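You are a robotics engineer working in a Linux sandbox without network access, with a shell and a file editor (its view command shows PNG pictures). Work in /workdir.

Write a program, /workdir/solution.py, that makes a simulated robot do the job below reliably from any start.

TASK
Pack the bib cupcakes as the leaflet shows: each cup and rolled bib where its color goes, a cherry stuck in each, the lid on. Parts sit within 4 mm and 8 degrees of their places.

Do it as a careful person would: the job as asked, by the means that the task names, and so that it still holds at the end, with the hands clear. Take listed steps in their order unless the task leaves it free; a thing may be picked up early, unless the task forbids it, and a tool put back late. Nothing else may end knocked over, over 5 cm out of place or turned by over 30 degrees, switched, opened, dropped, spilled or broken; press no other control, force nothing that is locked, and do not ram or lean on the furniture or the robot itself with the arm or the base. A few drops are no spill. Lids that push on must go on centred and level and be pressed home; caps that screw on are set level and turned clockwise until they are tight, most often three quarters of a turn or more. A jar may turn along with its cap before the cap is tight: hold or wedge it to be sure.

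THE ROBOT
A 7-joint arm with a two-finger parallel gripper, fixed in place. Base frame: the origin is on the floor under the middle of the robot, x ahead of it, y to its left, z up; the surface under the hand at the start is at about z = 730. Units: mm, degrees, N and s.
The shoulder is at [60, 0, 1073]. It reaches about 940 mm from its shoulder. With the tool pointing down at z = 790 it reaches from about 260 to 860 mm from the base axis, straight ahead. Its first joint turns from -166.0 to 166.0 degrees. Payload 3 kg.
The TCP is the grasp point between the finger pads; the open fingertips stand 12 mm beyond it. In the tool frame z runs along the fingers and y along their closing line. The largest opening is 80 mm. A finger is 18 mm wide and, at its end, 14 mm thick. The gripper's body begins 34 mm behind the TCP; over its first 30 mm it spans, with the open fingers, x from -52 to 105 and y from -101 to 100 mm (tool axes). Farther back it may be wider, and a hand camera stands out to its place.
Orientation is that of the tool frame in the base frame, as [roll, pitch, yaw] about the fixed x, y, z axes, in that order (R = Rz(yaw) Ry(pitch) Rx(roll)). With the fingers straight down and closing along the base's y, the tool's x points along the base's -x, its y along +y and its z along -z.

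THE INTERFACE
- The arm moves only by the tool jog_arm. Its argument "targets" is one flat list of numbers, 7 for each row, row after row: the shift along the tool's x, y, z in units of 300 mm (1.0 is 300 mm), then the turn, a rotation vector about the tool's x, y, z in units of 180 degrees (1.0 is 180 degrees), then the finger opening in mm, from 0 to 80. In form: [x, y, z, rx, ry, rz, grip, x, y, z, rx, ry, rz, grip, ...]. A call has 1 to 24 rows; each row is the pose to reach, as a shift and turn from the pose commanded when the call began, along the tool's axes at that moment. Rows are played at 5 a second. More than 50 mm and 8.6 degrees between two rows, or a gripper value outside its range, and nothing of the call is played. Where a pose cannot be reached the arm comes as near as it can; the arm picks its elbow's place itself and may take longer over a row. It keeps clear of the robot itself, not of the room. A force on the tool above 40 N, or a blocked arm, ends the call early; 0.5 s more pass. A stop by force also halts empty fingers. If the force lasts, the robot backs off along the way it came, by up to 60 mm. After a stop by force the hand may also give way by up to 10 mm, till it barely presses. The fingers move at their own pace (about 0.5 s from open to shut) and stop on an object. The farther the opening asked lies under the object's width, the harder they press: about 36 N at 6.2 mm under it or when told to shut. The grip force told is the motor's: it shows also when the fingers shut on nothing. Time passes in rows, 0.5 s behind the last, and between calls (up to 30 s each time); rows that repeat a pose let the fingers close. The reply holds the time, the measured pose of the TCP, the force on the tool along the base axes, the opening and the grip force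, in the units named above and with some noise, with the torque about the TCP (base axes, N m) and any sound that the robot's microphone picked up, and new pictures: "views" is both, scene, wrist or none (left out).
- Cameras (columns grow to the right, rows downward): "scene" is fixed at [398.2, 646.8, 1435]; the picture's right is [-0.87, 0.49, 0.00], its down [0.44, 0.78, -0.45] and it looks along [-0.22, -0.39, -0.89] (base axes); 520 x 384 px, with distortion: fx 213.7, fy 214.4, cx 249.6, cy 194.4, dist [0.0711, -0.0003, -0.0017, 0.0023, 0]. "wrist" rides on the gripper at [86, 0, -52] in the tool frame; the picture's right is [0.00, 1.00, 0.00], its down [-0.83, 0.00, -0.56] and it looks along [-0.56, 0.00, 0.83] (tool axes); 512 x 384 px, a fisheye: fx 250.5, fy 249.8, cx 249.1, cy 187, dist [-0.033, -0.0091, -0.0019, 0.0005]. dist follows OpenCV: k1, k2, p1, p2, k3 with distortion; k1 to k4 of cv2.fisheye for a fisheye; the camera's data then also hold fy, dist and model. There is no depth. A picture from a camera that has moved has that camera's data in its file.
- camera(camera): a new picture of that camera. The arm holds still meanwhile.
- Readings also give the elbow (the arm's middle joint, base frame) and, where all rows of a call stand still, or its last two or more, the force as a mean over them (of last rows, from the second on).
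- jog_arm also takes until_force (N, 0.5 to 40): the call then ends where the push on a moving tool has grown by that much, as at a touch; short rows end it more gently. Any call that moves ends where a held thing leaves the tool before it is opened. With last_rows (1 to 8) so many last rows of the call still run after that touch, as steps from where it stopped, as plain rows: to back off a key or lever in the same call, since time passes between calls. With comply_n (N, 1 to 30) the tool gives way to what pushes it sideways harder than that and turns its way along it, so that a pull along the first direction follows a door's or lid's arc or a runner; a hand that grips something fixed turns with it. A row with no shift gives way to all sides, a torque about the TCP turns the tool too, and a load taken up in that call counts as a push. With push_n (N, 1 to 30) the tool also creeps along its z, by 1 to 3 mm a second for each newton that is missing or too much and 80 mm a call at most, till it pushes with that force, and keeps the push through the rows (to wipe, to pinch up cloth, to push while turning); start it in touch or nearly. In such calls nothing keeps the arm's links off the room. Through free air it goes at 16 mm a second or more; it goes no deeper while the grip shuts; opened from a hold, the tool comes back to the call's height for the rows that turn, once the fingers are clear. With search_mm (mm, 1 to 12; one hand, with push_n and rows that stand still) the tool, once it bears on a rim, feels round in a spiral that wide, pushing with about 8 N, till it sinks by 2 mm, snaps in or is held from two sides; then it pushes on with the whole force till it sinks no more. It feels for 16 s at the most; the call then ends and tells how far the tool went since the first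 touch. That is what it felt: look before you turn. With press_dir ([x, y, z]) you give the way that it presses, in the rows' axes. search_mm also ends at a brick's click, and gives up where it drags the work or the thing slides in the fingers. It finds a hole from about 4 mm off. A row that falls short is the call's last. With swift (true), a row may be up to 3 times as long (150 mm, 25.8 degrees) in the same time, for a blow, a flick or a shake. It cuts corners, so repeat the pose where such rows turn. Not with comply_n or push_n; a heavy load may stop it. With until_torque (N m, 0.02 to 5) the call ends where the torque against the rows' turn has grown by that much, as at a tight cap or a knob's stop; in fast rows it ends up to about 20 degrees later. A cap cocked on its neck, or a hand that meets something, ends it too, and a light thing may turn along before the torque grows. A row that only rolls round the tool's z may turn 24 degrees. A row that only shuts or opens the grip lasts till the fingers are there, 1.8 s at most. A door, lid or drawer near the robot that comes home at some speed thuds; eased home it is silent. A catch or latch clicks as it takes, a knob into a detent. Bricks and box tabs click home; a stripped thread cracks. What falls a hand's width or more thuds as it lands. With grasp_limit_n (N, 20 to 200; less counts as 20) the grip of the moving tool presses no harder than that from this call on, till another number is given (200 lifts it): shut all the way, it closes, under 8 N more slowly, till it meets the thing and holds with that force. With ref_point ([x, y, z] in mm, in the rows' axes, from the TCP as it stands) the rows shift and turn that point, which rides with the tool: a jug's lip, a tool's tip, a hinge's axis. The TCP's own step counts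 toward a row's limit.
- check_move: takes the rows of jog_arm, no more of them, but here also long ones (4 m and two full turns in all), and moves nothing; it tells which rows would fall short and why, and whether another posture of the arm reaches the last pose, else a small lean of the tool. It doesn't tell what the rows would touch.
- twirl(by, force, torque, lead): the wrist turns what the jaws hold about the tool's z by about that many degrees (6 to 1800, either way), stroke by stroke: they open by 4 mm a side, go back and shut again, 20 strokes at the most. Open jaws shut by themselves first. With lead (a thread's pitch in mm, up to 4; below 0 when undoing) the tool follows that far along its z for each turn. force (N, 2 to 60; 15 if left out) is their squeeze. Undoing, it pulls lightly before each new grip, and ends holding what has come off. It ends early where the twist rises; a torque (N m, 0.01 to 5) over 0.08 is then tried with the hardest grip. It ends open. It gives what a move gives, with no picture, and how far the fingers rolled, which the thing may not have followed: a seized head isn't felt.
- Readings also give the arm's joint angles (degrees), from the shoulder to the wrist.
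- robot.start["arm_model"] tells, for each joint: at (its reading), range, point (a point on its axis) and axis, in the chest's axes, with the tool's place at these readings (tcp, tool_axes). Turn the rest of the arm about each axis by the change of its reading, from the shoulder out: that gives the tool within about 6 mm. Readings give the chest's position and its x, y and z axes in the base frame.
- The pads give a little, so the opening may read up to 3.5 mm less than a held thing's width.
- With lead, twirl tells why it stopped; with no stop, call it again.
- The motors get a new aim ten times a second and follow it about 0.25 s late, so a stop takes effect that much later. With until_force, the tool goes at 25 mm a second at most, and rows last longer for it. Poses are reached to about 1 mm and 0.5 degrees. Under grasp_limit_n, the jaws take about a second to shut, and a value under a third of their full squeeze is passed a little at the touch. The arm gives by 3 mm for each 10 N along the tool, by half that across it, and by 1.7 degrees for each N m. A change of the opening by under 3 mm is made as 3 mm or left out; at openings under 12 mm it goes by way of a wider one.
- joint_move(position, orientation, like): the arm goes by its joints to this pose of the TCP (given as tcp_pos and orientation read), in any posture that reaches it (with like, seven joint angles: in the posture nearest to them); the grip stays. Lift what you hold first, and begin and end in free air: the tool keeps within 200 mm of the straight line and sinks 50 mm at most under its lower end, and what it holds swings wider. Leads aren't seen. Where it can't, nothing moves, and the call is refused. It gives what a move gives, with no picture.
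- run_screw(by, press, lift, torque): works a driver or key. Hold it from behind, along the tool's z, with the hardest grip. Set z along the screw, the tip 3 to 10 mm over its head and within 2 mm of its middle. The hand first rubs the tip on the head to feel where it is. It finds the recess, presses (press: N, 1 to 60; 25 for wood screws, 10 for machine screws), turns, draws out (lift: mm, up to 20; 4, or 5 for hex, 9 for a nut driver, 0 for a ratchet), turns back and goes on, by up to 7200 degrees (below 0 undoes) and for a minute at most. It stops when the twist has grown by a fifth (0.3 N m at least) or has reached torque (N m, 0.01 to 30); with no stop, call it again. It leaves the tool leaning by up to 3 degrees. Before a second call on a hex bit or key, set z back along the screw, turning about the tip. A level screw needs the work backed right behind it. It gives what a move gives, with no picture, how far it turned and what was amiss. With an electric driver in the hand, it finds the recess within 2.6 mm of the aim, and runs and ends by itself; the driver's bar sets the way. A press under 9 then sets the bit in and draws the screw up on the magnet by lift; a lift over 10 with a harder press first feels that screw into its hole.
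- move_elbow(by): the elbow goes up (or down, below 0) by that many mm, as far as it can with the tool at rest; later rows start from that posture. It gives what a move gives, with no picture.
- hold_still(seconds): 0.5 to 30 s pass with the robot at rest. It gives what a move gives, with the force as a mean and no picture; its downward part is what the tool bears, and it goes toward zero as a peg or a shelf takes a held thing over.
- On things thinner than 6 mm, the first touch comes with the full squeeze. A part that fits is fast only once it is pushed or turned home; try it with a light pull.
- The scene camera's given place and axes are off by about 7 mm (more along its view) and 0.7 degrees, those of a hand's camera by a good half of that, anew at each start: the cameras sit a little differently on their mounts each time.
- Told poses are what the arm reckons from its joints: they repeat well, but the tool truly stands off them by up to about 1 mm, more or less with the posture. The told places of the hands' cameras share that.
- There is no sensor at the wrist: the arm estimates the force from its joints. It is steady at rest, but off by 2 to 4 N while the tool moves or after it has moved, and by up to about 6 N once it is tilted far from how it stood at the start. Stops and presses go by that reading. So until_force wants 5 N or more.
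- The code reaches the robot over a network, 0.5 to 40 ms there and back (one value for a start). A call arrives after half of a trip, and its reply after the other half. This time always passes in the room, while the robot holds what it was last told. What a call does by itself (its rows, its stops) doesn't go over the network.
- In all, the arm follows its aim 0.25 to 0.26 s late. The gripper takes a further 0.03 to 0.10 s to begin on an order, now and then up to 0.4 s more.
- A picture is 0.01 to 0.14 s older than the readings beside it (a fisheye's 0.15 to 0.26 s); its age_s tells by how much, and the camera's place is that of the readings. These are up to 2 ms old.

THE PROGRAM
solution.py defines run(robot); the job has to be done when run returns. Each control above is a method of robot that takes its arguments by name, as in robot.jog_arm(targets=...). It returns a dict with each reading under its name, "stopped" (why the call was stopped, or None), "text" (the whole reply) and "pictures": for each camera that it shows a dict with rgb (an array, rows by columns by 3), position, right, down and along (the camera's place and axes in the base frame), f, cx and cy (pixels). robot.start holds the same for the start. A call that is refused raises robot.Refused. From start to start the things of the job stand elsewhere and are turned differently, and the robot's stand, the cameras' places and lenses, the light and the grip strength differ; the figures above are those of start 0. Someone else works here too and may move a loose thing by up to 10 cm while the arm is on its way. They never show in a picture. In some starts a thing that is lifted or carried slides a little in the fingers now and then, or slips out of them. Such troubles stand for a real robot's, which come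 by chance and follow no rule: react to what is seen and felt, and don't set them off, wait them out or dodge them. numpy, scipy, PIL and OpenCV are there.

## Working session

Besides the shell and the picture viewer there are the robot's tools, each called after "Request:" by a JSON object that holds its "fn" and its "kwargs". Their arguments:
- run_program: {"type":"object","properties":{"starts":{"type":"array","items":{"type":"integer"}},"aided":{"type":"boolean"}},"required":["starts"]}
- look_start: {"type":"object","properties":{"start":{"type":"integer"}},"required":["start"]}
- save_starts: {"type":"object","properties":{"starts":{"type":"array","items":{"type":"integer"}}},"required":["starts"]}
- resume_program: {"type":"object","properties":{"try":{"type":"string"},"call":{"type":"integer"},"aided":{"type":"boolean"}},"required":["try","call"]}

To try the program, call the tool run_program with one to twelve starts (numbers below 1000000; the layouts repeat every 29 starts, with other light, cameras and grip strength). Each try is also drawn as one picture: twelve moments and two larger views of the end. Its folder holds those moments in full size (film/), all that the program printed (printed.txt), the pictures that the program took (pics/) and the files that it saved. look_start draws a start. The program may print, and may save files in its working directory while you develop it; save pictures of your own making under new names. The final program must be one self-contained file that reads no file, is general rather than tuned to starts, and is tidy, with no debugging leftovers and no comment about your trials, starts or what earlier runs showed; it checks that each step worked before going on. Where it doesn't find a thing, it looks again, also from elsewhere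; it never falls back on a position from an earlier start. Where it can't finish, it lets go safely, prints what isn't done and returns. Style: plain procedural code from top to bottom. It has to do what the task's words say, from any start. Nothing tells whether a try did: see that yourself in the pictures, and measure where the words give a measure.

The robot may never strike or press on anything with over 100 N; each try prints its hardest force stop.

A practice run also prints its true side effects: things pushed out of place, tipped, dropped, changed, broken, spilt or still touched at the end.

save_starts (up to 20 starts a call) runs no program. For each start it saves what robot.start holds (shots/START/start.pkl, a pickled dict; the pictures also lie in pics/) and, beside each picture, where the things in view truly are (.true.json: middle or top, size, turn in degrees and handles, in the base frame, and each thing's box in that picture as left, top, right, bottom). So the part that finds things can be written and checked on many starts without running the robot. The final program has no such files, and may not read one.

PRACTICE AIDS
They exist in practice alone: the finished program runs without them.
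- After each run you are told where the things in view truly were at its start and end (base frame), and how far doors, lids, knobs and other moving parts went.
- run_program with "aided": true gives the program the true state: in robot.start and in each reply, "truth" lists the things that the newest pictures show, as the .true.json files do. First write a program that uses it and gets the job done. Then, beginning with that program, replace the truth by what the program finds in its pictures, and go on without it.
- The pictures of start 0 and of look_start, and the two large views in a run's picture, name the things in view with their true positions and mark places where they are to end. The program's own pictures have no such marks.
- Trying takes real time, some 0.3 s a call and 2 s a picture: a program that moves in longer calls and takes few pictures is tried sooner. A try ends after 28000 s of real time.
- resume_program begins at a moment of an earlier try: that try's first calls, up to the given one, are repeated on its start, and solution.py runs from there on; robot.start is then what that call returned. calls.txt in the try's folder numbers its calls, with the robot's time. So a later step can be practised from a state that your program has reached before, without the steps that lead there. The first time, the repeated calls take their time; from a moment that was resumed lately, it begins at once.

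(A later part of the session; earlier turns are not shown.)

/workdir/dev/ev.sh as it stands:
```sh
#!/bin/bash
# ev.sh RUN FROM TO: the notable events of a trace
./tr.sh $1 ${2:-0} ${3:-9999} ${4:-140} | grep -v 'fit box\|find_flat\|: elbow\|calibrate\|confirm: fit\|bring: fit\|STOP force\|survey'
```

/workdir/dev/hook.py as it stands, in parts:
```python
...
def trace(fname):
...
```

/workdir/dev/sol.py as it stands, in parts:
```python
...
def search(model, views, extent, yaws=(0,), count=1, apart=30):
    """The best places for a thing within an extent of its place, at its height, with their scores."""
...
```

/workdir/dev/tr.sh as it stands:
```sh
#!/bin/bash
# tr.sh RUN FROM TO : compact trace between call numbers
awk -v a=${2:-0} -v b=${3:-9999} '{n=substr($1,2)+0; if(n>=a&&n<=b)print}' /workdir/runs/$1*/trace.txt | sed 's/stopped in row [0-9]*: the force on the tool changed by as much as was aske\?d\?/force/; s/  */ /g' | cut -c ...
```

View /workdir/dev/b.png

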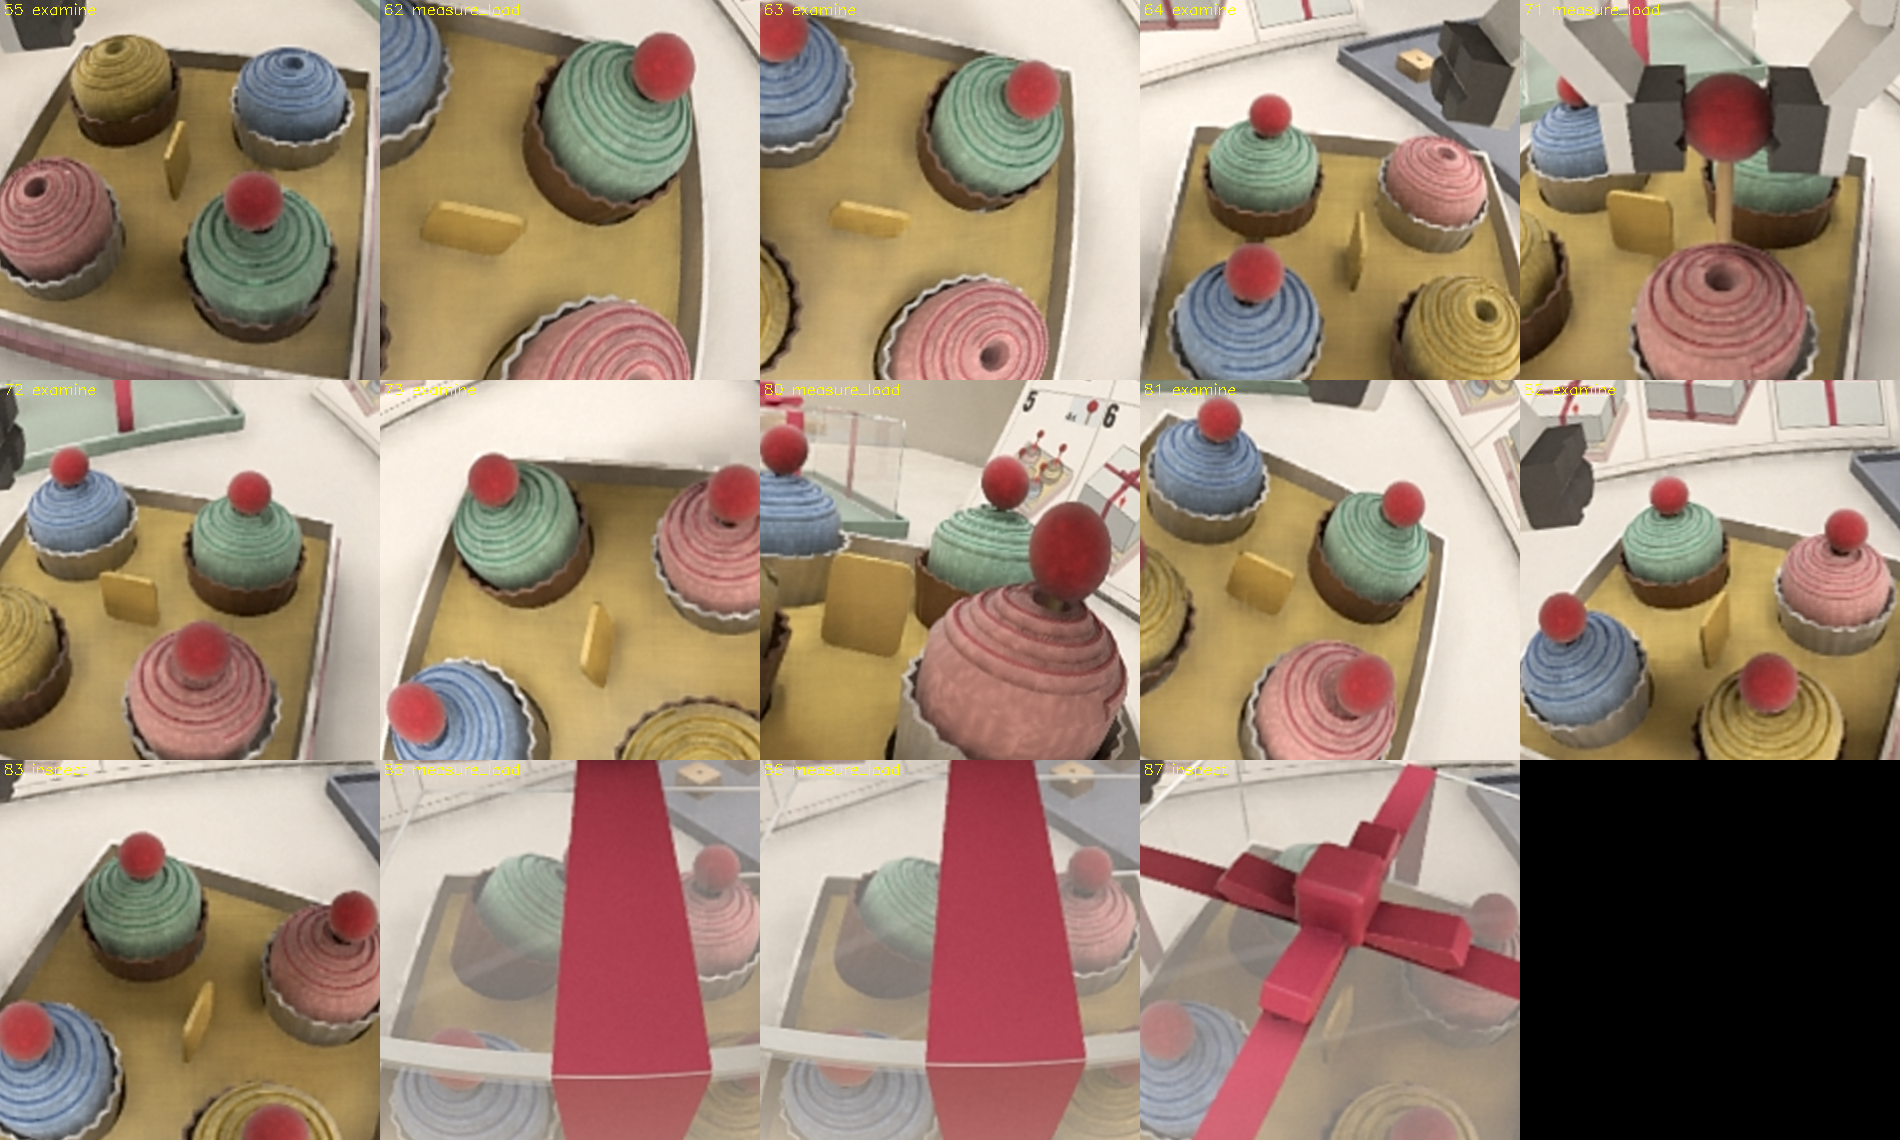

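View /workdir/dev/a.png

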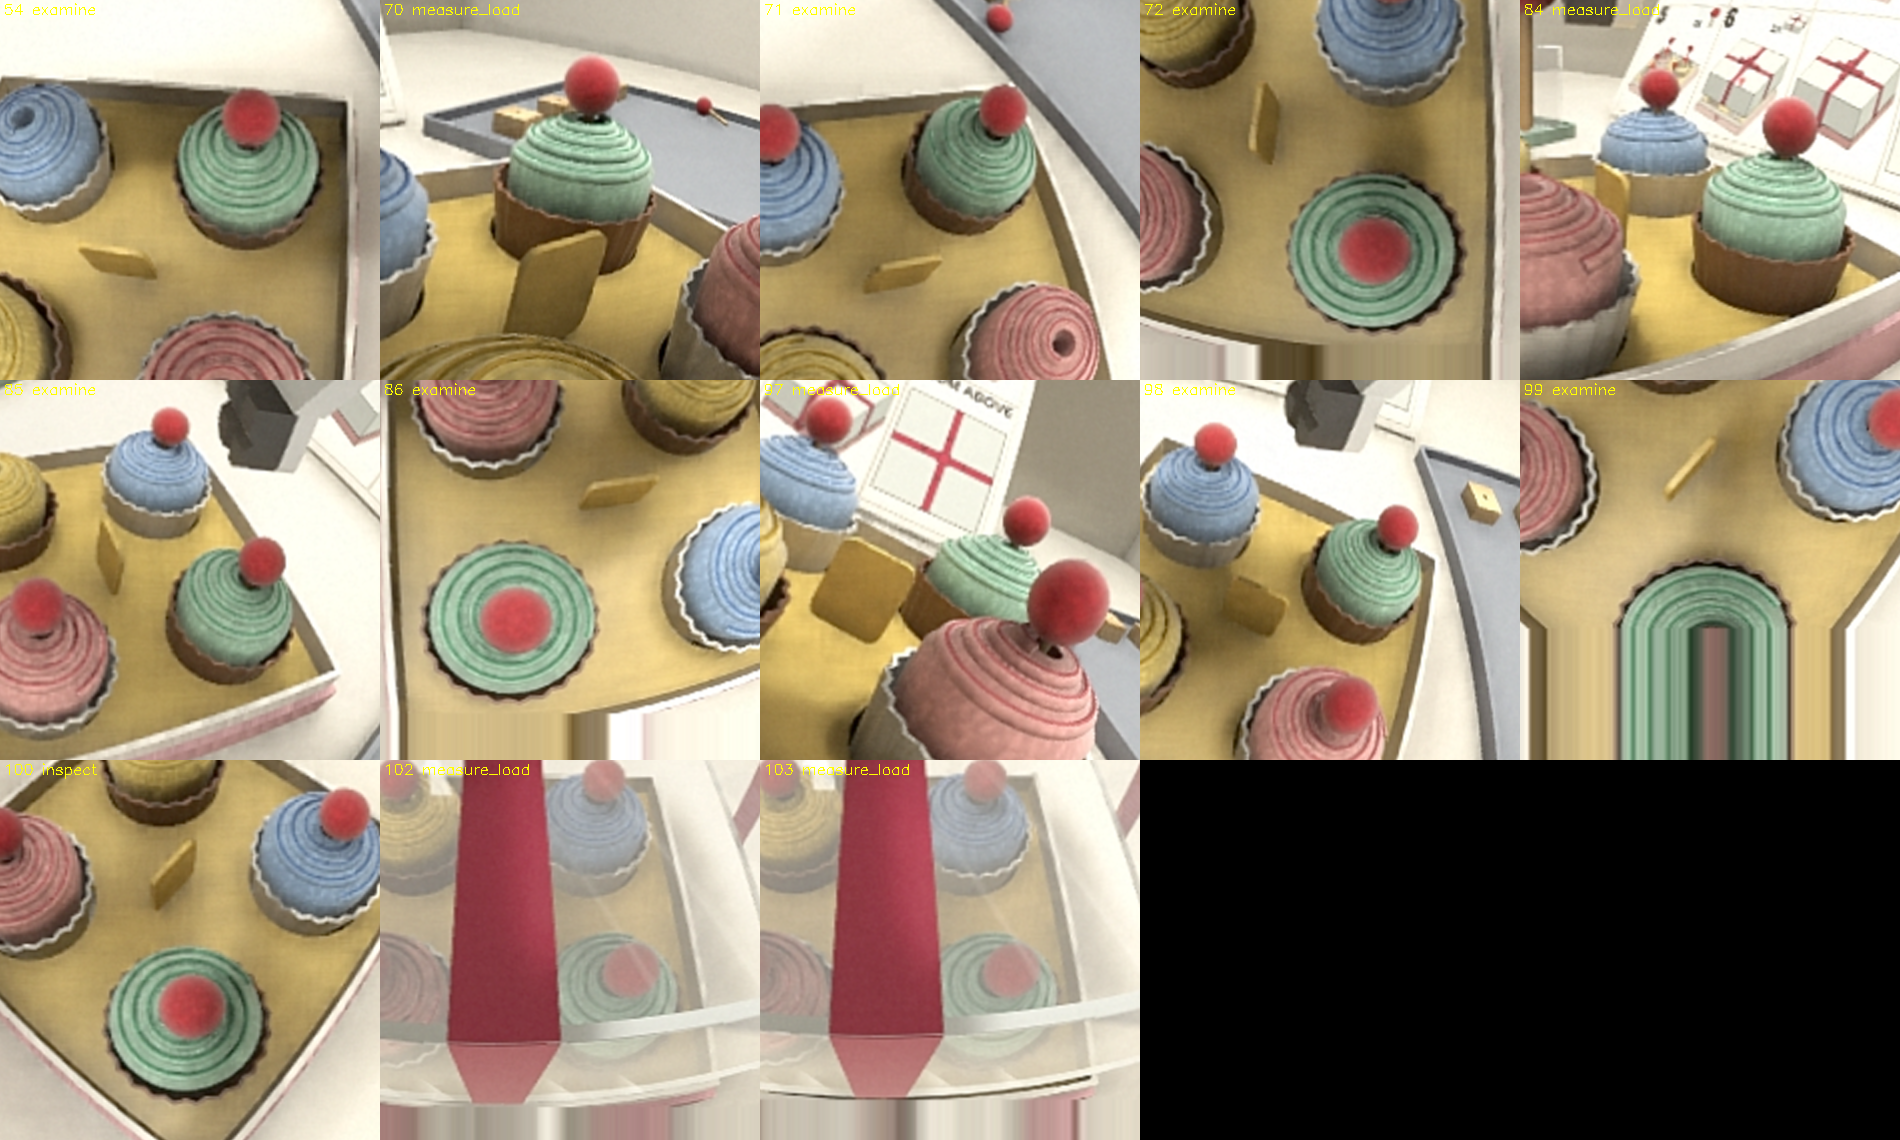

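```bash
cd /workdir/dev; ./tr.sh 034_start224 372 450 190 | grep -v 'elbow'; grep -h "took lid" -A2 ../runs/03[234]*/trace.txt | grep "took lid\|load" | cut -c1-130 | sed 's/  */ /g'; python lg.py 034_start224 3 1.2 0 101 102 103 104 105 106
```

```text
c373 p101 take/check_near: fit lid 0.93 at [209.2 805.2 734.3] lean 0
c378 p101 : took lid pose [209. 805. 920. 142. 14. -0.] w 17.7 j [ 63. 66. 31. 45. -17. 67. -60.]
c380 p102 bring: load [25. 0.4 98.5] [-0.25, -0.0, -0.97] w 17.7 at [367.3 539.9 816.4] lean 1 0.83 0.83 1
c380 p102 bring: fit box 0.59 at [367.2 541.9 730. ] lean 0
c382 p102 bring/lower: STOP force [368.3 541.4 864.2] F [ 0.2 -1.6 -1.8] w 17.7
c383 p102 bring: JAM pose [367.8 541.6 874.8 114.5 14.1 -0.3] dz 21.1 j [ 27. 30. 32. 118. -7. 29. -54.]
c385 p103 bring: load [25.6 0.7 97.8] [-0.25, -0.0, -0.97] w 17.7 at [367.1 541.3 818.5] lean 0 0.83 0.83 1
c385 p103 bring: fit box 0.52 at [366.5 543.4 730. ] lean 0
c387 p103 bring/lower: STOP force [367.1 544.7 865.1] F [-0.3 -0.3 -3.1] w 17.7
c388 p103 bring: JAM pose [366.7 543.6 874.8 114.4 14.7 -0.3] dz 21.7 j [ 27. 30. 33. 118. -7. 29. -54.]
c390 p104 bring: load [27.9 0.5 97.9] [-0.28, -0.0, -0.96] w 17.7 at [367.6 541.6 817.6] lean 1 0.8 0.8 1
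c390 p104 bring: fit box 0.58 at [366.6 543.3 730. ] lean 0
c392 p104 bring/lower: STOP force [366.5 544.9 867. ] F [-0.6 -0.7 -2.3] w 17.7
c393 p104 bring: JAM pose [365.8 544.3 876.4 114.5 16.3 -0.3] dz 22.6 j [ 25. 30. 34. 118. -5. 28. -56.]
c395 p105 bring: load [27.8 0.4 97.1] [-0.28, -0.01, -0.96] w 17.7 at [366.8 543.4 818.7] lean 0 0.8 0.8 1
c395 p105 bring: fit box 0.55 at [365.5 546.1 730. ] lean 0
c397 p105 bring/lower: STOP force [365.8 544.4 865.6] F [ 0.4 -1.7 -2. ] w 17.4
c398 p105 bring: JAM pose [366.4 544.1 875.6 114.4 16.3 -0. ] dz 22.5 j [ 25. 30. 34. 118. -6. 28. -56.]
c400 p106 bring: load [28.8 1.1 97.4] [-0.29, -0.01, -0.96] w 17.4 at [365.4 545.1 817.5] lean 1 0.8 0.8 1
c400 p106 bring: fit box 0.55 at [364.5 547.6 730. ] lean 0
c402 p106 bring/lower: STOP force [364.5 546.8 865.2] F [ 0.1 -1.5 -2.3] w 17.4
c403 p106 bring: JAM pose [363.4 546.2 875.1 114.2 16.5 -0.1] dz 21.5 j [ 25. 31. 35. 118. -6. 28. -55.]
c405 p107 bring: load [30.3 0.8 97. ] [-0.31, -0.0, -0.95] w 17.4 at [365.8 546.8 818.3] lean 1 0.77 0.77 1
c405 p107 bring: fit box 0.55 at [363.5 549.3 730. ] lean 0
c407 p107 bring/lower: STOP force [365.1 549.9 866.2] F [-1.7 1.4 -2. ] w 17.4
c408 p107 bring: JAM pose [365.6 548.9 875.7 114.6 17.6 -0.4] dz 22.0 j [ 24. 31. 35. 118. -5. 27. -56.]
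c410 p108 bring: load [31.1 0.9 96.6] [-0.31, -0.01, -0.95] w 17.4 at [363.8 549.3 818. ] lean 0 0.76 0.76 1
c410 p108 bring: fit box 0.51 at [361.9 552.4 730. ] lean 0
c412 p108 bring/lower: STOP force [361.5 553.8 859.1] F [-0.6 -0.1 -1.5] w 17.7
c413 p108 bring: JAM pose [362.3 552.4 868.9 114.4 18.2 -0.3] dz 15.4 j [ 24. 32. 35. 118. -6. 25. -56.]
c415 p109 bring: load [38.8 1.3 93.9] [-0.4, -0.01, -0.92] w 17.7 at [364.1 545.5 818.5] lean 5 0.73 0.73 1
c415 p109 bring: fit box 0.49 at [361.6 553.5 730. ] lean 0
c417 p109 bring/lower: STOP force [360.9 553.2 859. ] F [-0.3 -0.7 -1.1] w 17.7
c418 p109 bring: JAM pose [361. 553. 869.3 113.9 23.4 -0.3] dz 15.7 j [ 20. 34. 40. 120. -1. 21. -61.]
c418 p109 bring: TROUBLE the lid does not go into its place
c422 p110 bring: load [46.3 1.5 90.4] [-0.48, -0.01, -0.88] w 17.7 at [364.7 546.8 818.5] lean 5 0.72 0.72 1
c422 p110 bring: fit box 0.45 at [360.3 554.4 730. ] lean 0
c424 p110 bring/lower: STOP force [361.8 553. 861.6] F [ 0.1 -0.3 -2.7] w 17.7
c425 p110 bring: JAM pose [361.5 552.2 871.6 114. 28.6 -0.5] dz 18.1 j [ 14. 36. 45. 122. 3. 18. -67.]
c427 p111 bring: load [54. 1.6 85.9] [-0.56, -0.01, -0.83] w 17.7 at [364.6 545.8 818.5] lean 5 0.71 0.71 1
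c427 p111 bring: fit box 0.41 at [360.1 554.3 730. ] lean 0
c429 p111 bring/lower: STOP force [361.4 551.5 859.5] F [ 0.3 -1.1 0.1] w 17.7
c430 p111 bring: JAM pose [361.3 551.7 869.7 114.5 34. -0.7] dz 16.3 j [ 8. 40. 50. 123. 6. 14. -73.]
c432 p112 bring: load [62. 0.9 80.7] [-0.64, -0.01, -0.77] w 17.7 at [364.2 545.8 817.5] lean 6 0.47 0.47 19
c432 p112 bring: fit box 0.44 at [358.3 558.7 730. ] lean 0
c434 p112 bring/lower: STOP force [359.9 556.3 886.4] F [-0.6 -0.7 0.8] w 17.7
c435 p112 bring: JAM pose [359.6 556.4 896.4 114. 39.6 -0.3] dz 42.7 j [ 2. 42. 58. 124. 8. 13. -76.]
c437 p113 bring: load [75.3 -0.1 63.3] [-0.8, 0.0, -0.61] w 17.7 at [368.1 540. 823.1] lean 13 0.22 0.51 19
c437 p113 bring: fit box 0.40 at [357.9 559.1 730. ] lean 0
c439 p113 bring/lower: STOP force [360.3 553.5 881.4] F [-2.2 -0.5 -2.2] w 17.7
c440 p113 bring: JAM pose [360.5 553.8 891.4 113.8 52.9 0.2] dz 41.1 j [ -9. 57. 67. 126. 7. 8. -85.]
c440 p113 bring: TROUBLE no way to carry the lid
c443 p113 recover/put_back: STOP force [209.2 804.4 869.9] F [-0.8 -0.9 -1.4] w 17.7
c444 p113 recover/put_back: STOP force [210.3 804.7 869.3] F [-0.7 -1.8 1. ] w 17.7
c449 p114 inspect: fit box 0.58 at [358.5 560.5 730. ] lean 0
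c437 p117 : took lid pose [277. 801. 919. 37. 14. -0.] w 17.9 j [ 83. 61. -13. 49. 3. 59. 40.]
c439 p118 bring: load [22.5 -0.4 99.3] [-0.24, -0.0, -0.97] w 17.9 err [-0.1 0.6 -1.7] yaw -0.3 lean 0.2/0 0.85 0.85 1
c324 p87 : took lid pose [273. 748. 919. 45. 0. -0.] w 17.7 j [ 65. 55. 16. 58. -14. 69. 35.]
c326 p88 bring: load [ -0.8 0.2 102.2] [0.0, -0.0, -1.0] w 17.7 err [ 0.6 0.1 -2.6] yaw -0.4 lean 0.2/0 0.91 0.91 1
c409 p111 : took lid pose [192. 824. 919. 49. 14. -0.] w 17.8 j [ 90. 62. -15. 49. 6. 58. 32.]
c411 p112 bring: load [24.9 0.1 98.8] [-0.25, -0.0, -0.97] w 17.8 err [-0.1 0.8 -1.2] yaw -0.2 lean 0.3/0 0.79 0.79 1
c318 p84 : took lid pose [236. 766. 920. 40. 0. -0.] w 17.6 j [ 85. 58. -16. 53. 14. 71. 32.]
c320 p85 bring: load [ -1.3 0.3 101.7] [-0.0, 0.0, -1.0] w 17.6 err [ 0.1 1. -1.2] yaw 0.2 lean 0.2/0 0.92 0.92 1
c306 p82 : took lid pose [710. 348. 919. -4. 0. -0.] w 17.6 j [25. 43. 5. 77. -4. 60. 34.]
c308 p83 bring: load [ 0.1 -0. 100.6] [-0.01, -0.0, -1.0] w 17.6 err [ 0.4 -0.6 -1.7] yaw -0.2 lean 0.7/0 0.91 0.91 1
c384 p110 : took lid pose [266. 823. 920. 43. 20. 0.] w 17.7 j [ 88. 63. -20. 50. 7. 52. 35.]
c386 p111 bring: load [ 33. 0.8 102.3] [-0.36, -0.0, -0.93] w 17.3 err [-0. 0. -2.3] yaw 0.0 lean 1.5/1 0.75 0.75 1
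c329 p88 : took lid pose [332. 699. 919. 45. 0. 0.] w 17.6 j [62. 46. 10. 73. -8. 62. 27.]
c331 p89 bring: load [ 0.8 0.1 100.8] [-0.01, -0.0, -1.0] w 17.6 err [-0.1 0.1 -1.6] yaw -0.1 lean 0.4/1 0.91 0.91 1
c382 p99 : took lid pose [269. 680. 919. 130. -0. 0.] w 17.6 j [ 66. 38. 9. 86. -7. 56. -53.]
c384 p100 bring: load [ -0.5 -0.3 103.7] [0.0, -0.0, -1.0] w 17.3 err [ 0.2 0.2 -1.5] yaw 0.0 lean 0.2/0 0.92 0.92 1
c310 p84 : took lid pose [255. 751. 919. 51. 1. -0.] w 17.6 j [80. 53. -7. 60. 5. 67. 23.]
c312 p85 bring: load [ -0.5 0.9 101.2] [0.0, -0.0, -1.0] w 17.6 err [ 0.5 -0. -1.7] yaw 0.4 lean 0.2/0 0.83 0.83 1
c332 p89 : took lid pose [258. 827. 919. 39. 20. -0.] w 17.6 j [ 75. 65. 8. 43. -24. 58. 49.]
c334 p90 bring: load [33.5 1.1 95.9] [-0.34, -0.0, -0.94] w 17.6 err [ 0.8 0.5 -1.7] yaw 0.5 lean 0.5/0 0.73 0.73 1
c344 p94 : took lid pose [272. 776. 919. 45. 1. -0.] w 17.7 j [72. 66. 8. 36. -8. 78. 32.]
c346 p95 bring: load [ -0.1 1. 101.2] [-0.01, -0.0, -1.0] w 17.7 at [415.7 575.8 817. ] lean 1 0.92 0.92 1
c319 p87 : took lid pose [292. 793. 920. 44. 8. -0.] w 17.6 j [ 78. 65. -10. 40. 5. 69. 29.]
c321 p88 bring: load [ 12.7 0.3 100.1] [-0.14, -0.0, -0.99] w 17.6 at [404.4 550.3 816.4] lean 0 0.88 0.88 1
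c306 p85 : took lid pose [761. 384. 919. -1. -0. -0.] w 17.6 j [32. 64. -7. 41. 7. 76. 28.]
c308 p86 bring: load [ -0.5 -0.4 100.3] [0.0, 0.0, -1.0] w 17.6 at [712.8 93.2 818.3] lean 0 0.84 0.84 1
c378 p101 : took lid pose [209. 805. 920. 142. 14. -0.] w 17.7 j [ 63. 66. 31. 45. -17. 67. -60.]
c380 p102 bring: load [25. 0.4 98.5] [-0.25, -0.0, -0.97] w 17.7 at [367.3 539.9 816.4] lean 1 0.83 0.83 1
c373 p101 : took lid pose [236. 827. 920. 44. 20. -0.] w 17.6 j [ 81. 60. -2. 51. -12. 52. 42.]
c375 p102 bring: load [33.6 0.2 96.4] [-0.35, 0.0, -0.94] w 17.6 at [357.7 579.1 816.4] lean 0 0.76 0.76 1
c341 p96 : took lid pose [323. 749. 918. 45. 1. -0.] w 17.6 j [72. 59. -2. 50. 1. 71. 26.]
c343 p97 bring: load [ 0.6 -0.1 101.5] [-0.02, 0.0, -1.0] w 17.6 at [488.5 503.7 815.6] lean 1 0.91 0.91 1
c304 p84 : took lid pose [218. 850. 919. 41. 25. -0.] w 17.7 j [ 85. 67. -7. 42. -13. 54. 48.]
c306 p85 bring: load [43.6 -1.3 99.4] [-0.43, 0.01, -0.9] w 17.3 at [370.6 613. 809.9] lean 1 0.74 0.74 1
c423 p125 : took lid pose [356. 734. 920. 42. 0. -0.] w 17.6 j [ 74. 59. -11. 50. 9. 72. 23.]
c425 p126 bring: load [ -0.8 0.8 102.9] [-0.0, -0.01, -1.0] w 17.6 at [484.2 499.9 814.5] lean 1 0.91 0.91 1
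c303 p84 : took lid pose [257. 826. 919. 40. 20. 0.] w 17.7 j [ 77. 63. 4. 46. -20. 56. 47.]
c305 p85 bring: load [33.5 -0.4 97.9] [-0.35, 0.0, -0.94] w 17.7 at [372.1 535.1 817.7] lean 1 0.76 0.76 1
c342 p92 : took lid pose [331. 839. 920. 45. 30. 0.] w 17.8 j [ 80. 67. -12. 44. -6. 43. 36.]
c344 p93 bring: load [51.9 -0.1 93.1] [-0.52, -0.0, -0.85] w 17.7 at [486.5 597.4 812.4] lean 2 0.67 0.67 1
```

View /workdir/dev/a.png

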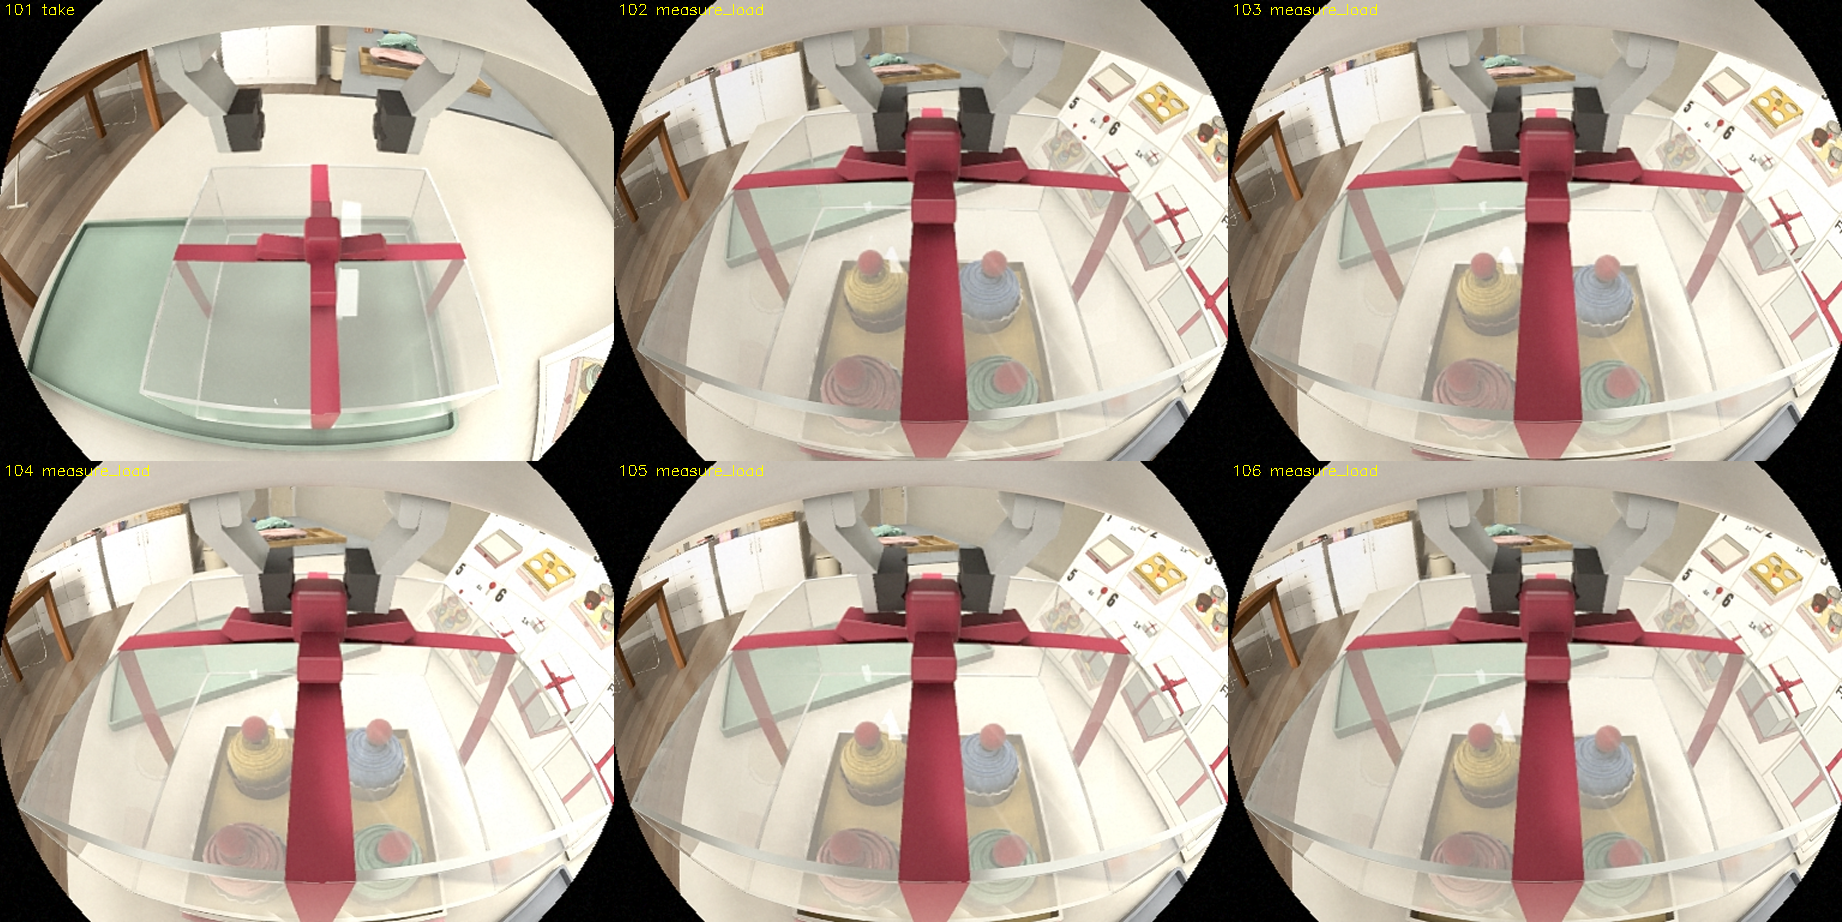

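```bash
cd /workdir/dev; python - <<'E'
import glob,re
for f in sorted(glob.glob('/workdir/runs/0[23]*/trace.txt')):
    L=open(f).read().split('\n'); k=[i for i,l in enumerate(L) if 'took lid' in l]
    if not k: continue
    i=k[0]; pre=[l for l in L[:i] if 'fit box' in l][-2:]; post=[l for l in L[i:] if 'fit box' in l and 'bring' in l][:1]; ld=[l for l in L[i:] if ': load' in l][:1]
    g=lambda l:re.sub(' +',' ',' '.join(re.search(r'(?:err|at) \[ *(\S+) +(\S+)',l).groups())+' '+(re.search(r'yaw (\S+)',l).group(1) if 'yaw' in l else '')+('(%s)'%re.search(r'fit box (\S+)',l).group(1) if 'fit box' in l else ''))
    h=re.search(r'pose \[(.*?)\]',[l for l in L[i:] if 'seated' in l or 'JAM' in l][0]).group(1).split()[3] if any('seated' in l or 'JAM' in l for l in L[i:]) else ''
    print(f.split('/')[3].replace('start',''),'| pre',*[g(l) for l in pre],'| thru',*[g(l) for l in post],'| lid',*[g(l) for l in ld],'| h',h,'jams',sum('JAM' in l for l in L[i:]))
E
```

```text
Traceback (most recent call last):
  File "<stdin>", line 8, in <module>
  File "<stdin>", line 6, in <lambda>
AttributeError: 'NoneType' object has no attribute 'groups'
```

```bash
cd /workdir/dev; python - <<'E'
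import glob,re
def g(l):
    m=re.search(r'(?:err|at) \[ *(\S+) +(\S+)',l)
    if not m: return '-'
    return re.sub(' +',' ',','.join(m.groups())+(' y'+re.search(r'yaw (\S+)',l).group(1) if 'yaw' in l else '')+('(%s)'%re.search(r'fit box (\S+)',l).group(1) if 'fit box' in l else ''))
for f in sorted(glob.glob('/workdir/runs/0[23]*/trace.txt')):
    L=open(f).read().split('\n'); k=[i for i,l in enumerate(L) if 'took lid' in l]
    if not k: continue
    i=k[0]; pre=[l for l in L[:i] if 'fit box' in l][-2:]; post=[l for l in L[i:] if 'fit box' in l and 'bring' in l][:1]; ld=[l for l in L[i:] if ': load' in l][:1]
    s=[l for l in L[i:] if 'seated' in l or 'JAM' in l]
    h=re.search(r'pose \[(.*?)\]',s[0]).group(1).split()[3] if s else ''
    print(f.split('/')[3].replace('start',''),'| pre',*[g(l) for l in pre],'| thru',*[g(l) for l in post],'| lid',*[g(l) for l in ld],'| h',h,'jams',sum('JAM' in l for l in L[i:]))
E
```

```text
022_64 | pre -0.1,1.1 y0.7(0.96) 0.,1.3 y0.7(0.89) | thru -0.7,0.2 y0.6(0.49) | lid - | h 44.7 jams 0
024_70 | pre 0.7,1.3 y-0.4(0.69) 0.7,0.6 y-0.3(0.88) | thru 0.5,1. y-0.4(0.55) | lid -0.3,0.6 y-0.1 | h 134.4 jams 0
025_118 | pre -0.1,1. y-0.2(0.84) 0.1,1.1 y-0.2(0.87) | thru 0.2,0.7 y-0.1(0.70) | lid 0.4,0.2 y-0.4 | h 80. jams 0
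026_150 | pre -0.8,0.3 y-0.0(0.81) -0.6,0.3 y-0.1(0.80) | thru -1.2,0.3 y-0.0(0.54) | lid -0.6,-0.3 y-0.1 | h 17. jams 0
026_166 | pre -0.6,-0.4 y0.5(0.91) -0.9,-0.5 y0.5(0.86) | thru -0.6,-0.3 y0.4(0.63) | lid 0.,-0.3 y-0.3 | h 114.5 jams 0
028_137 | pre -0.2,0.8 y0.3(0.92) -0.5,0.6 y0.2(0.92) | thru -0.3,0.4 y0.2(0.73) | lid -0.2,0.9 y0.1 | h 114.2 jams 0
029_175 | pre 0.6,0.2 y0.3(0.85) 0.7,0.2 y0.3(0.84) | thru 0.1,-0.4 y0.3(0.69) | lid 0.5,0.7 y0.5 | h 38.1 jams 0
029_178 | pre 0.1,-0.3 y-0.1(0.81) 0.3,-0.1 y-0.1(0.77) | thru 0.2,-0.1 y-0.2(0.43) | lid 0.7,-0. y-0.2 | h -15. jams 0
029_181 | pre 0.5,0.3 y0.5(0.82) 0.,0.4 y0.5(0.89) | thru 0.5,-0.4 y0.6(0.81) | lid 0.2,0.3 y-0.2 | h 82. jams 0
029_183 | pre 0.2,-0.6 y0.3(0.88) -0.1,-0.6 y0.2(0.87) | thru -0.1,-1.1 y0.3(0.68) | lid 0.6,-0.1 y0.1 | h 66. jams 0
032_176 | pre 0.3,0. y-0.3(0.89) 0.6,-0.1 y-0.3(0.92) | thru 0.2,-0.3 y-0.3(0.78) | lid -0.1,0.6 y-0.3 | h 79.8 jams 0
032_182 | pre 0.6,0. y-0.3(0.85) 0.5,-0.1 y-0.3(0.79) | thru -1.5,-1.5 y-0.2(0.58) | lid 0.6,0.1 y-0.4 | h 33.5 jams 0
032_184 | pre -0.5,0.7 y-0.2(0.87) -0.4,0.7 y-0.2(0.91) | thru -0.4,0.6 y-0.2(0.73) | lid -0.1,0.8 y-0.2 | h 58.9 jams 0
032_206 | pre 0.2,1.3 y0.1(0.90) 0.2,1. y0.2(0.87) | thru 0.1,1.1 y0.2(0.66) | lid 0.1,1. y0.2 | h 40. jams 0
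033_214 | pre 0.7,-0.1 y-0.1(0.79) 0.5,-0.3 y-0.1(0.80) | thru 0.8,-0.4 y-0.1(0.51) | lid 0.4,-0.6 y-0.2 | h 19.4 jams 0
033_215 | pre 0.5,-0.7 y-0.4(0.81) 0.2,-0.6 y-0.5(0.74) | thru 0.9,-0.8 y-0.6(0.61) | lid -0.,0. y0.0 | h 134.2 jams 0
033_216 | pre 0.3,0.3 y-0.3(0.77) 0.5,0.3 y-0.2(0.87) | thru 0.3,0. y0.2(0.71) | lid -0.1,0.1 y-0.1 | h 85.7 jams 0
033_217 | pre -0.9,0. y0.0(0.89) -0.8,-0.2 y0.0(0.93) | thru -0.7,-0.1 y0.1(0.77) | lid 0.2,0.2 y0.0 | h 161.4 jams 0
033_218 | pre 1.5,0.1 y0.3(0.80) 1.4,0.2 y0.3(0.81) | thru 1.,0.1 y0.2(0.42) | lid 0.5,-0. y0.4 | h 12.2 jams 0
033_219 | pre 1.1,0.2 y0.5(0.85) 1.4,0.4 y0.4(0.90) | thru 1.6,0.4 y0.4(0.54) | lid 0.8,0.5 y0.5 | h -16.4 jams 0
034_220 | pre 415.6,574.5(0.87) 416.2,575.(0.80) | thru 417.4,574.8(0.44) | lid 415.7,575.8 | h 8.9 jams 0
034_221 | pre 404.5,549.9(0.86) 404.6,549.8(0.91) | thru 404.6,549.9(0.73) | lid 404.4,550.3 | h 72.3 jams 0
034_222 | pre 712.5,93.4(0.81) 712.7,93.3(0.79) | thru 712.4,93.5(0.58) | lid 712.8,93.2 | h 11.3 jams 0
034_224 | pre 367.9,539.6(0.84) 368.2,539.5(0.91) | thru 367.2,541.9(0.59) | lid 367.3,539.9 | h 114.5 jams 14
034_225 | pre 355.4,577.4(0.88) 355.4,577.8(0.85) | thru 354.8,577.3(0.65) | lid 357.7,579.1 | h 25.3 jams 0
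034_226 | pre 489.1,504.4(0.73) 489.4,504.1(0.72) | thru 488.3,504.(0.39) | lid 488.5,503.7 | h 29.3 jams 0
034_227 | pre 369.7,614.7(0.89) 370.1,614.9(0.88) | thru 369.3,614.4(0.60) | lid 370.6,613. | h 6.5 jams 0
034_228 | pre 484.4,498.9(0.86) 484.4,499.1(0.83) | thru 482.4,498.5(0.71) | lid 484.2,499.9 | h 23. jams 0
034_229 | pre 372.7,533.8(0.85) 372.8,533.7(0.90) | thru 372.9,533.3(0.61) | lid 372.1,535.1 | h 141.9 jams 0
034_231 | pre 485.,596.4(0.84) 485.,596.6(0.88) | thru 484.7,596.8(0.59) | lid 486.5,597.4 | h 135. jams 0
```

```bash
cd /workdir/dev; ./ev.sh 034_start223 180 260 170 | head -24; echo ---230; ./ev.sh 034_start230 280 360 170 | head -30; echo ---226;  grep -B14 "does not stay" ../runs/034_start226/trace.txt | sed 's/  */ /g' | cut -c1-150; echo ---228; grep -B6 -A14 "cup is not in its" ../runs/034_start228/trace.txt | sed 's/  */ /g' | cut -c1-170;  grep -B8 -A16 "cherry is not in its" ../runs/034_start228/trace.txt | sed 's/  */ /g' | cut -c1-170
```

```text
c181 p45 : tray [('cherry', 0.9), ('cherry', 0.91), ('cherry*', 0.36), ('cherry*', 0.43)]
c183 p46 take/check_near: fit cherry 0.72 at [764.2 299.9 769.5] lean 0
c183 p46 take/check_near: fit tray 0.60 at [602.8 279.3 730. ] lean 0
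c189 p48 take: lifts False
c191 p48 take: STOP stopped in row 3: the held thing left the tool; the commanded pose is [764.3 299.4 857. ] F [-0.2 -1. -0.4] w 4.7
c191 p48 take: TROUBLE the arm stopped: stopped in row 3: the held thing left the tool; the commanded pose is now the measured one
c197 p50 : tray [('cherry', 0.92), ('cherry*', 0.4), ('cherry*', 0.38)]
c202 p52 find_fallen/find_near: spots [764.4 299.5 735. ] []
c206 p54 find_fallen/find_near: spots [744.4 153. 735. ] []
c211 p56 find_fallen/find_near: spots [602. 463.9 735. ] [([786.0, 662.0, 741.0], 0.43)]
c211 p56 find_near/examine: TROUBLE no way to look at the cherry
c217 p58 find_fallen/find_near: spots [422.6 79.2 735. ] []
c222 p60 find_fallen/find_near: spots [272.8 332.3 735. ] []
c227 p62 find_fallen/find_near: spots [337.8 680.8 735. ] [([176.0, 807.0, 741.0], 0.38)]
c231 p64 find_near/examine: TROUBLE the cherry is not where it was
c237 p66 find_fallen/find_near: spots [ -4.6 430. 735. ] []
c237 p66 find_fallen: TROUBLE no cherry was found
c239 p67 recover: fit green bib 1.00 at [350.9 483.8 737. ] lean 0
c244 p69 : tray [('cherry', 0.9), ('cherry*', 0.34), ('cherry*', 0.34)]
c248 p71 find_fallen/find_near: spots [764.4 299.5 735. ] []
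c252 p73 find_fallen/find_near: spots [744.5 152.6 735. ] []
c256 p75 find_fallen/find_near: spots [602.3 463.5 735. ] [([786.0, 662.0, 741.0], 0.42)]
c256 p75 find_near/examine: TROUBLE no way to look at the cherry
---230
c281 p75 : took cherry pose [594. 298. 837. 48. -39. -0.] w 16.7 j [ 38. 53. -9. 71. -4. 94. -16.]
c282 p76 : load [-5.2 0. 6.8] [-0.63, 0.0, -0.78] w 16.7 at [594.4 298.2 828.7] lean 78 0.96 0.96 1
c284 p77 bring: load [-5.2 0.2 6.2] [-0.63, 0.01, -0.78] w 16.7 at [536.5 516.1 842.8] lean 1 0.98 0.98 1
c286 p77 bring: seated pose [539. 509.5 808.2 102.6 38.9 0.8] dz 3.0 j [ 9. 52. 39. 103. 22. 20. -91.]
c293 p79 confirm: examine cherry [534.9 515.8 802.3] at [534.9 515.8 802.3] lean 0 {'score': 0.9, 'share': 1.0, 'mark': 0.23}
c297 p81 : tray [('cherry*', 0.49)]
c302 p83 : stick at [845.2 411.6 743.8] lean 78
c302 p83 : plan None 0.1s
c302 p83 : plan None 0.3s
c302 p83 sweep: TROUBLE the cherry cannot be freed
c308 p85 : tray [('cherry*', 0.55)]
c313 p87 : stick at [844.9 411.8 743.8] lean 78
c313 p87 : plan None 0.1s
c313 p87 : plan None 0.3s
c313 p87 sweep: TROUBLE the cherry cannot be freed
c316 p88 recover: fit yellow bib 1.00 at [475.1 462.4 737. ] lean 0
c321 p90 : tray [('cherry*', 0.35)]
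c326 p92 : stick at [845.2 411.5 743.8] lean 78
c326 p92 : plan None 0.1s
c326 p92 : plan None 0.3s
c326 p92 sweep: TROUBLE the cherry cannot be freed
c340 p98 : tray [('cherry*', 0.38)]
c344 p100 find_fallen/find_near: spots [695.9 342.6 735. ] []
c349 p102 find_fallen/find_near: spots [751.9 110.4 735. ] []
c354 p104 find_fallen/find_near: spots [426.5 55. 735. ] []
c360 p106 find_fallen/find_near: spots [291.3 316.3 735. ] []
---226
c49 p16 : took brown cup pose [667. 91. 857. 18. -0. 9.] w 3.6 j [ 17. 30. -11. 111. 21. 44. -26.]
c51 p17 bring: load [ 0.2 18.4 42.6] [-0.0, 0.19, -0.98] w 3.6 at [507.2 559. 774.3] lean 1 0.94 0.94 1
c51 p17 bring: fit box 0.63 at [490.2 504.5 730. ] lean 0
c51 p17 bring: fit insert 0.86 at [490. 504.2 733.5] lean 0
c53 p17 bring: seated pose [511. 534. 773.7 14.1 0.4 10.9] dz 1.3 j [51. 48. -2. 94. 19. 33. 20.]
c58 p18 confirm/inspect: fit box 0.70 at [489.4 504.7 730. ] lean 0
c58 p18 confirm: fit brown cup 0.83 at [502.8 559.2 734. ] lean 0
c60 p18 read_tray: elbow [ 22. 20. 1. 108. -0. 52. 2.] t 127.5 moved [ 0. -0.1 0.2]
c61 p19 : tray [('green bib', 0.88), ('blue bib', 0.86), ('pink bib', 0.79), ('yellow bib', 0.96), ('brown cup', 0.9), ('white cup', 0.56), ('white cu
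c63 p20 take/check_near: fit white cup 0.79 at [542. 234.3 735. ] lean 0
c65 p21 take/check_near: fit white cup 0.86 at [542. 233.9 735. ] lean 0
c67 p22 take/check_near: fit white cup 0.73 at [541.9 234.1 735. ] lean 0
c69 p23 take/check_near: fit white cup 0.85 at [541.9 233.4 735. ] lean 0
c71 p24 take/check_near: fit white cup 0.78 at [542.1 234.4 735. ] lean 0
c71 p24 take: TROUBLE the white cup does not stay in its place
---228
c52 p17 bring: fit insert 1.00 at [485.4 499.7 732.7] lean 0
c54 p17 bring: seated pose [518.6 529.4 774.3 24.5 -0.3 10.2] dz 1.8 j [38. 50. 11. 92. 2. 36. 19.]
c59 p18 confirm/inspect: fit box 0.73 at [483.8 499.6 730. ] lean 0
c59 p18 confirm: fit brown cup 0.83 at [504.6 551.8 734. ] lean 0
c63 p20 confirm: examine brown cup [506.6 554.4 734. ] at [506.6 554.4 734. ] lean 0 {'score': 0.85, 'share': 0.75}
c63 p20 confirm: fit box 0.72 at [484.3 499.1 730. ] lean 0
c63 p20 confirm: TROUBLE the brown cup is not in its place
c66 p20 find_near/spots_near: elbow [ 46. 32. 1. 88. -1. 61. -77.] t 144.7 moved [-0.1 0.2 0.1]
c69 p22 find_near: spots [506.6 554.4 735. ] [([508.0, 556.0, 745.0], 0.83)]
c73 p24 find_near: examine brown cup [508.1 558.2 732.5] at [508.1 558.2 732.5] lean 8 {'score': 0.83, 'share': 0.79}
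c73 p24 take: plan None 0.4s
c73 p24 take: TROUBLE no way to take the brown cup
c76 p25 recover/inspect: fit box 0.83 at [484. 499.5 730. ] lean 0
c76 p25 recover: fit insert 0.86 at [484.9 499.9 732.7] lean 0
c80 p27 find_near: spots [506.6 554.4 735. ] []
c82 p27 read_tray: elbow [ 25. 20. -1. 109. 0. 52. 2.] t 173.8 moved [ 0.4 -0.1 -0.3]
c85 p29 : tray [('green bib', 0.84), ('blue bib', 0.86), ('pink bib', 0.86), ('yellow bib', 0.85), ('brown cup', 0.61), ('white cup', 0.64), ('white cup', 0.51)]
c87 p29 find_near/spots_near: elbow [ 46. 27. 4. 95. -2. 58. -42.] t 190.7 moved [-0.2 0.2 0.3]
c90 p30 find_near/spots_near: elbow [ 46. 43. 4. 70. -3. 68. -141.] t 196.0 moved [ 0. 0.2 -0.5]
c91 p31 find_fallen/find_near: spots [506.6 554.4 735. ] [([505.0, 556.0, 745.0], 0.8)]
c95 p33 find_fallen/find_near: examine brown cup [504.7 555.1 730.7] at [504.7 555.1 730.7] lean 4 {'score': 0.8, 'share': 0.82}
c265 p77 take: lifts False
c267 p77 : took cherry pose [807. 346. 856. 75. 15. 0.] w 16.5 j [ 20. 65. 6. 50. 8. 56. -57.]
c268 p78 : load [ 0.3 -0.4 2.5] [-0.26, -0.01, -0.97] w 16.5 at [807.5 345.9 853.4] lean 1 0.96 0.96 1
c270 p79 bring: load [ 0.3 -0.5 2.2] [-0.26, -0.01, -0.97] w 16.5 at [431.9 520.7 843. ] lean 0 0.96 0.96 1
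c270 p79 bring: fit box 0.69 at [484. 500.1 730. ] lean 0
c272 p79 bring: seated pose [431.5 520.3 808. 83.1 15.1 -0.9] dz 2.1 j [ 46. 35. 8. 116. 8. 16. -38.]
c279 p81 confirm: examine cherry [432.5 523.2 800.8] at [432.5 523.2 800.8] lean 0 {'score': 0.94, 'share': 0.73, 'mark': 0.24}
c279 p81 confirm: fit box 0.80 at [484.3 499.9 730. ] lean 0
c279 p81 confirm: TROUBLE the cherry is not in its place
c282 p81 find_near/spots_near: elbow [ 48. 27. 4. 96. -2. 58. -128.] t 582.2 moved [-0.2 -0.1 0.3]
c285 p83 find_near: spots [432.5 523.2 735. ] [([432.0, 522.0, 805.0], 0.91), ([239.0, 751.0, 741.0], 0.72)]
c289 p85 find_near: examine cherry [432. 523.1 799.6] at [432. 523.1 799.6] lean 0 {'score': 0.95, 'mark': 0.26}
c289 p85 take: plan None 0.2s
c289 p85 take: TROUBLE no way to take the cherry
c292 p86 recover/inspect: fit box 0.80 at [483.8 499.6 730. ] lean 0
c292 p86 recover: fit blue bib 0.00 at [431.3 520.3 737. ] lean 0
c296 p88 find_near: spots [432.5 523.2 735. ] []
c298 p88 read_tray: elbow [ 23. 20. 1. 109. 0. 51. 2.] t 608.3 moved [ 0. -0.5 -0.1]
c301 p90 : tray [('cherry*', 0.32), ('cherry*', 0.36)]
c303 p90 find_near/spots_near: elbow [ 48. 15. 4. 113. -1. 52. -39.] t 616.8 moved [-0.5 0.5 0.3]
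c306 p91 find_near/spots_near: elbow [ 48. 28. 5. 94. -3. 58. -138.] t 622.1 moved [ 0. 0.4 -0.2]
c307 p92 find_fallen/find_near: spots [432.5 523.2 735. ] [([434.0, 522.0, 805.0], 0.9), ([219.0, 725.0, 741.0], 0.71)]
c311 p94 find_fallen/find_near: examine cherry [432.2 522.3 802.4] at [432.2 522.3 802.4] lean 0 {'score': 0.94, 'mark': 0.29}
c313 p94 read_tray: elbow [ 23. 20. 0. 109. -0. 51. 2.] t 634.6 moved [-0.1 -0.2 -0.2]
c316 p96 : tray [('cherry*', 0.35), ('cherry*', 0.31)]
```

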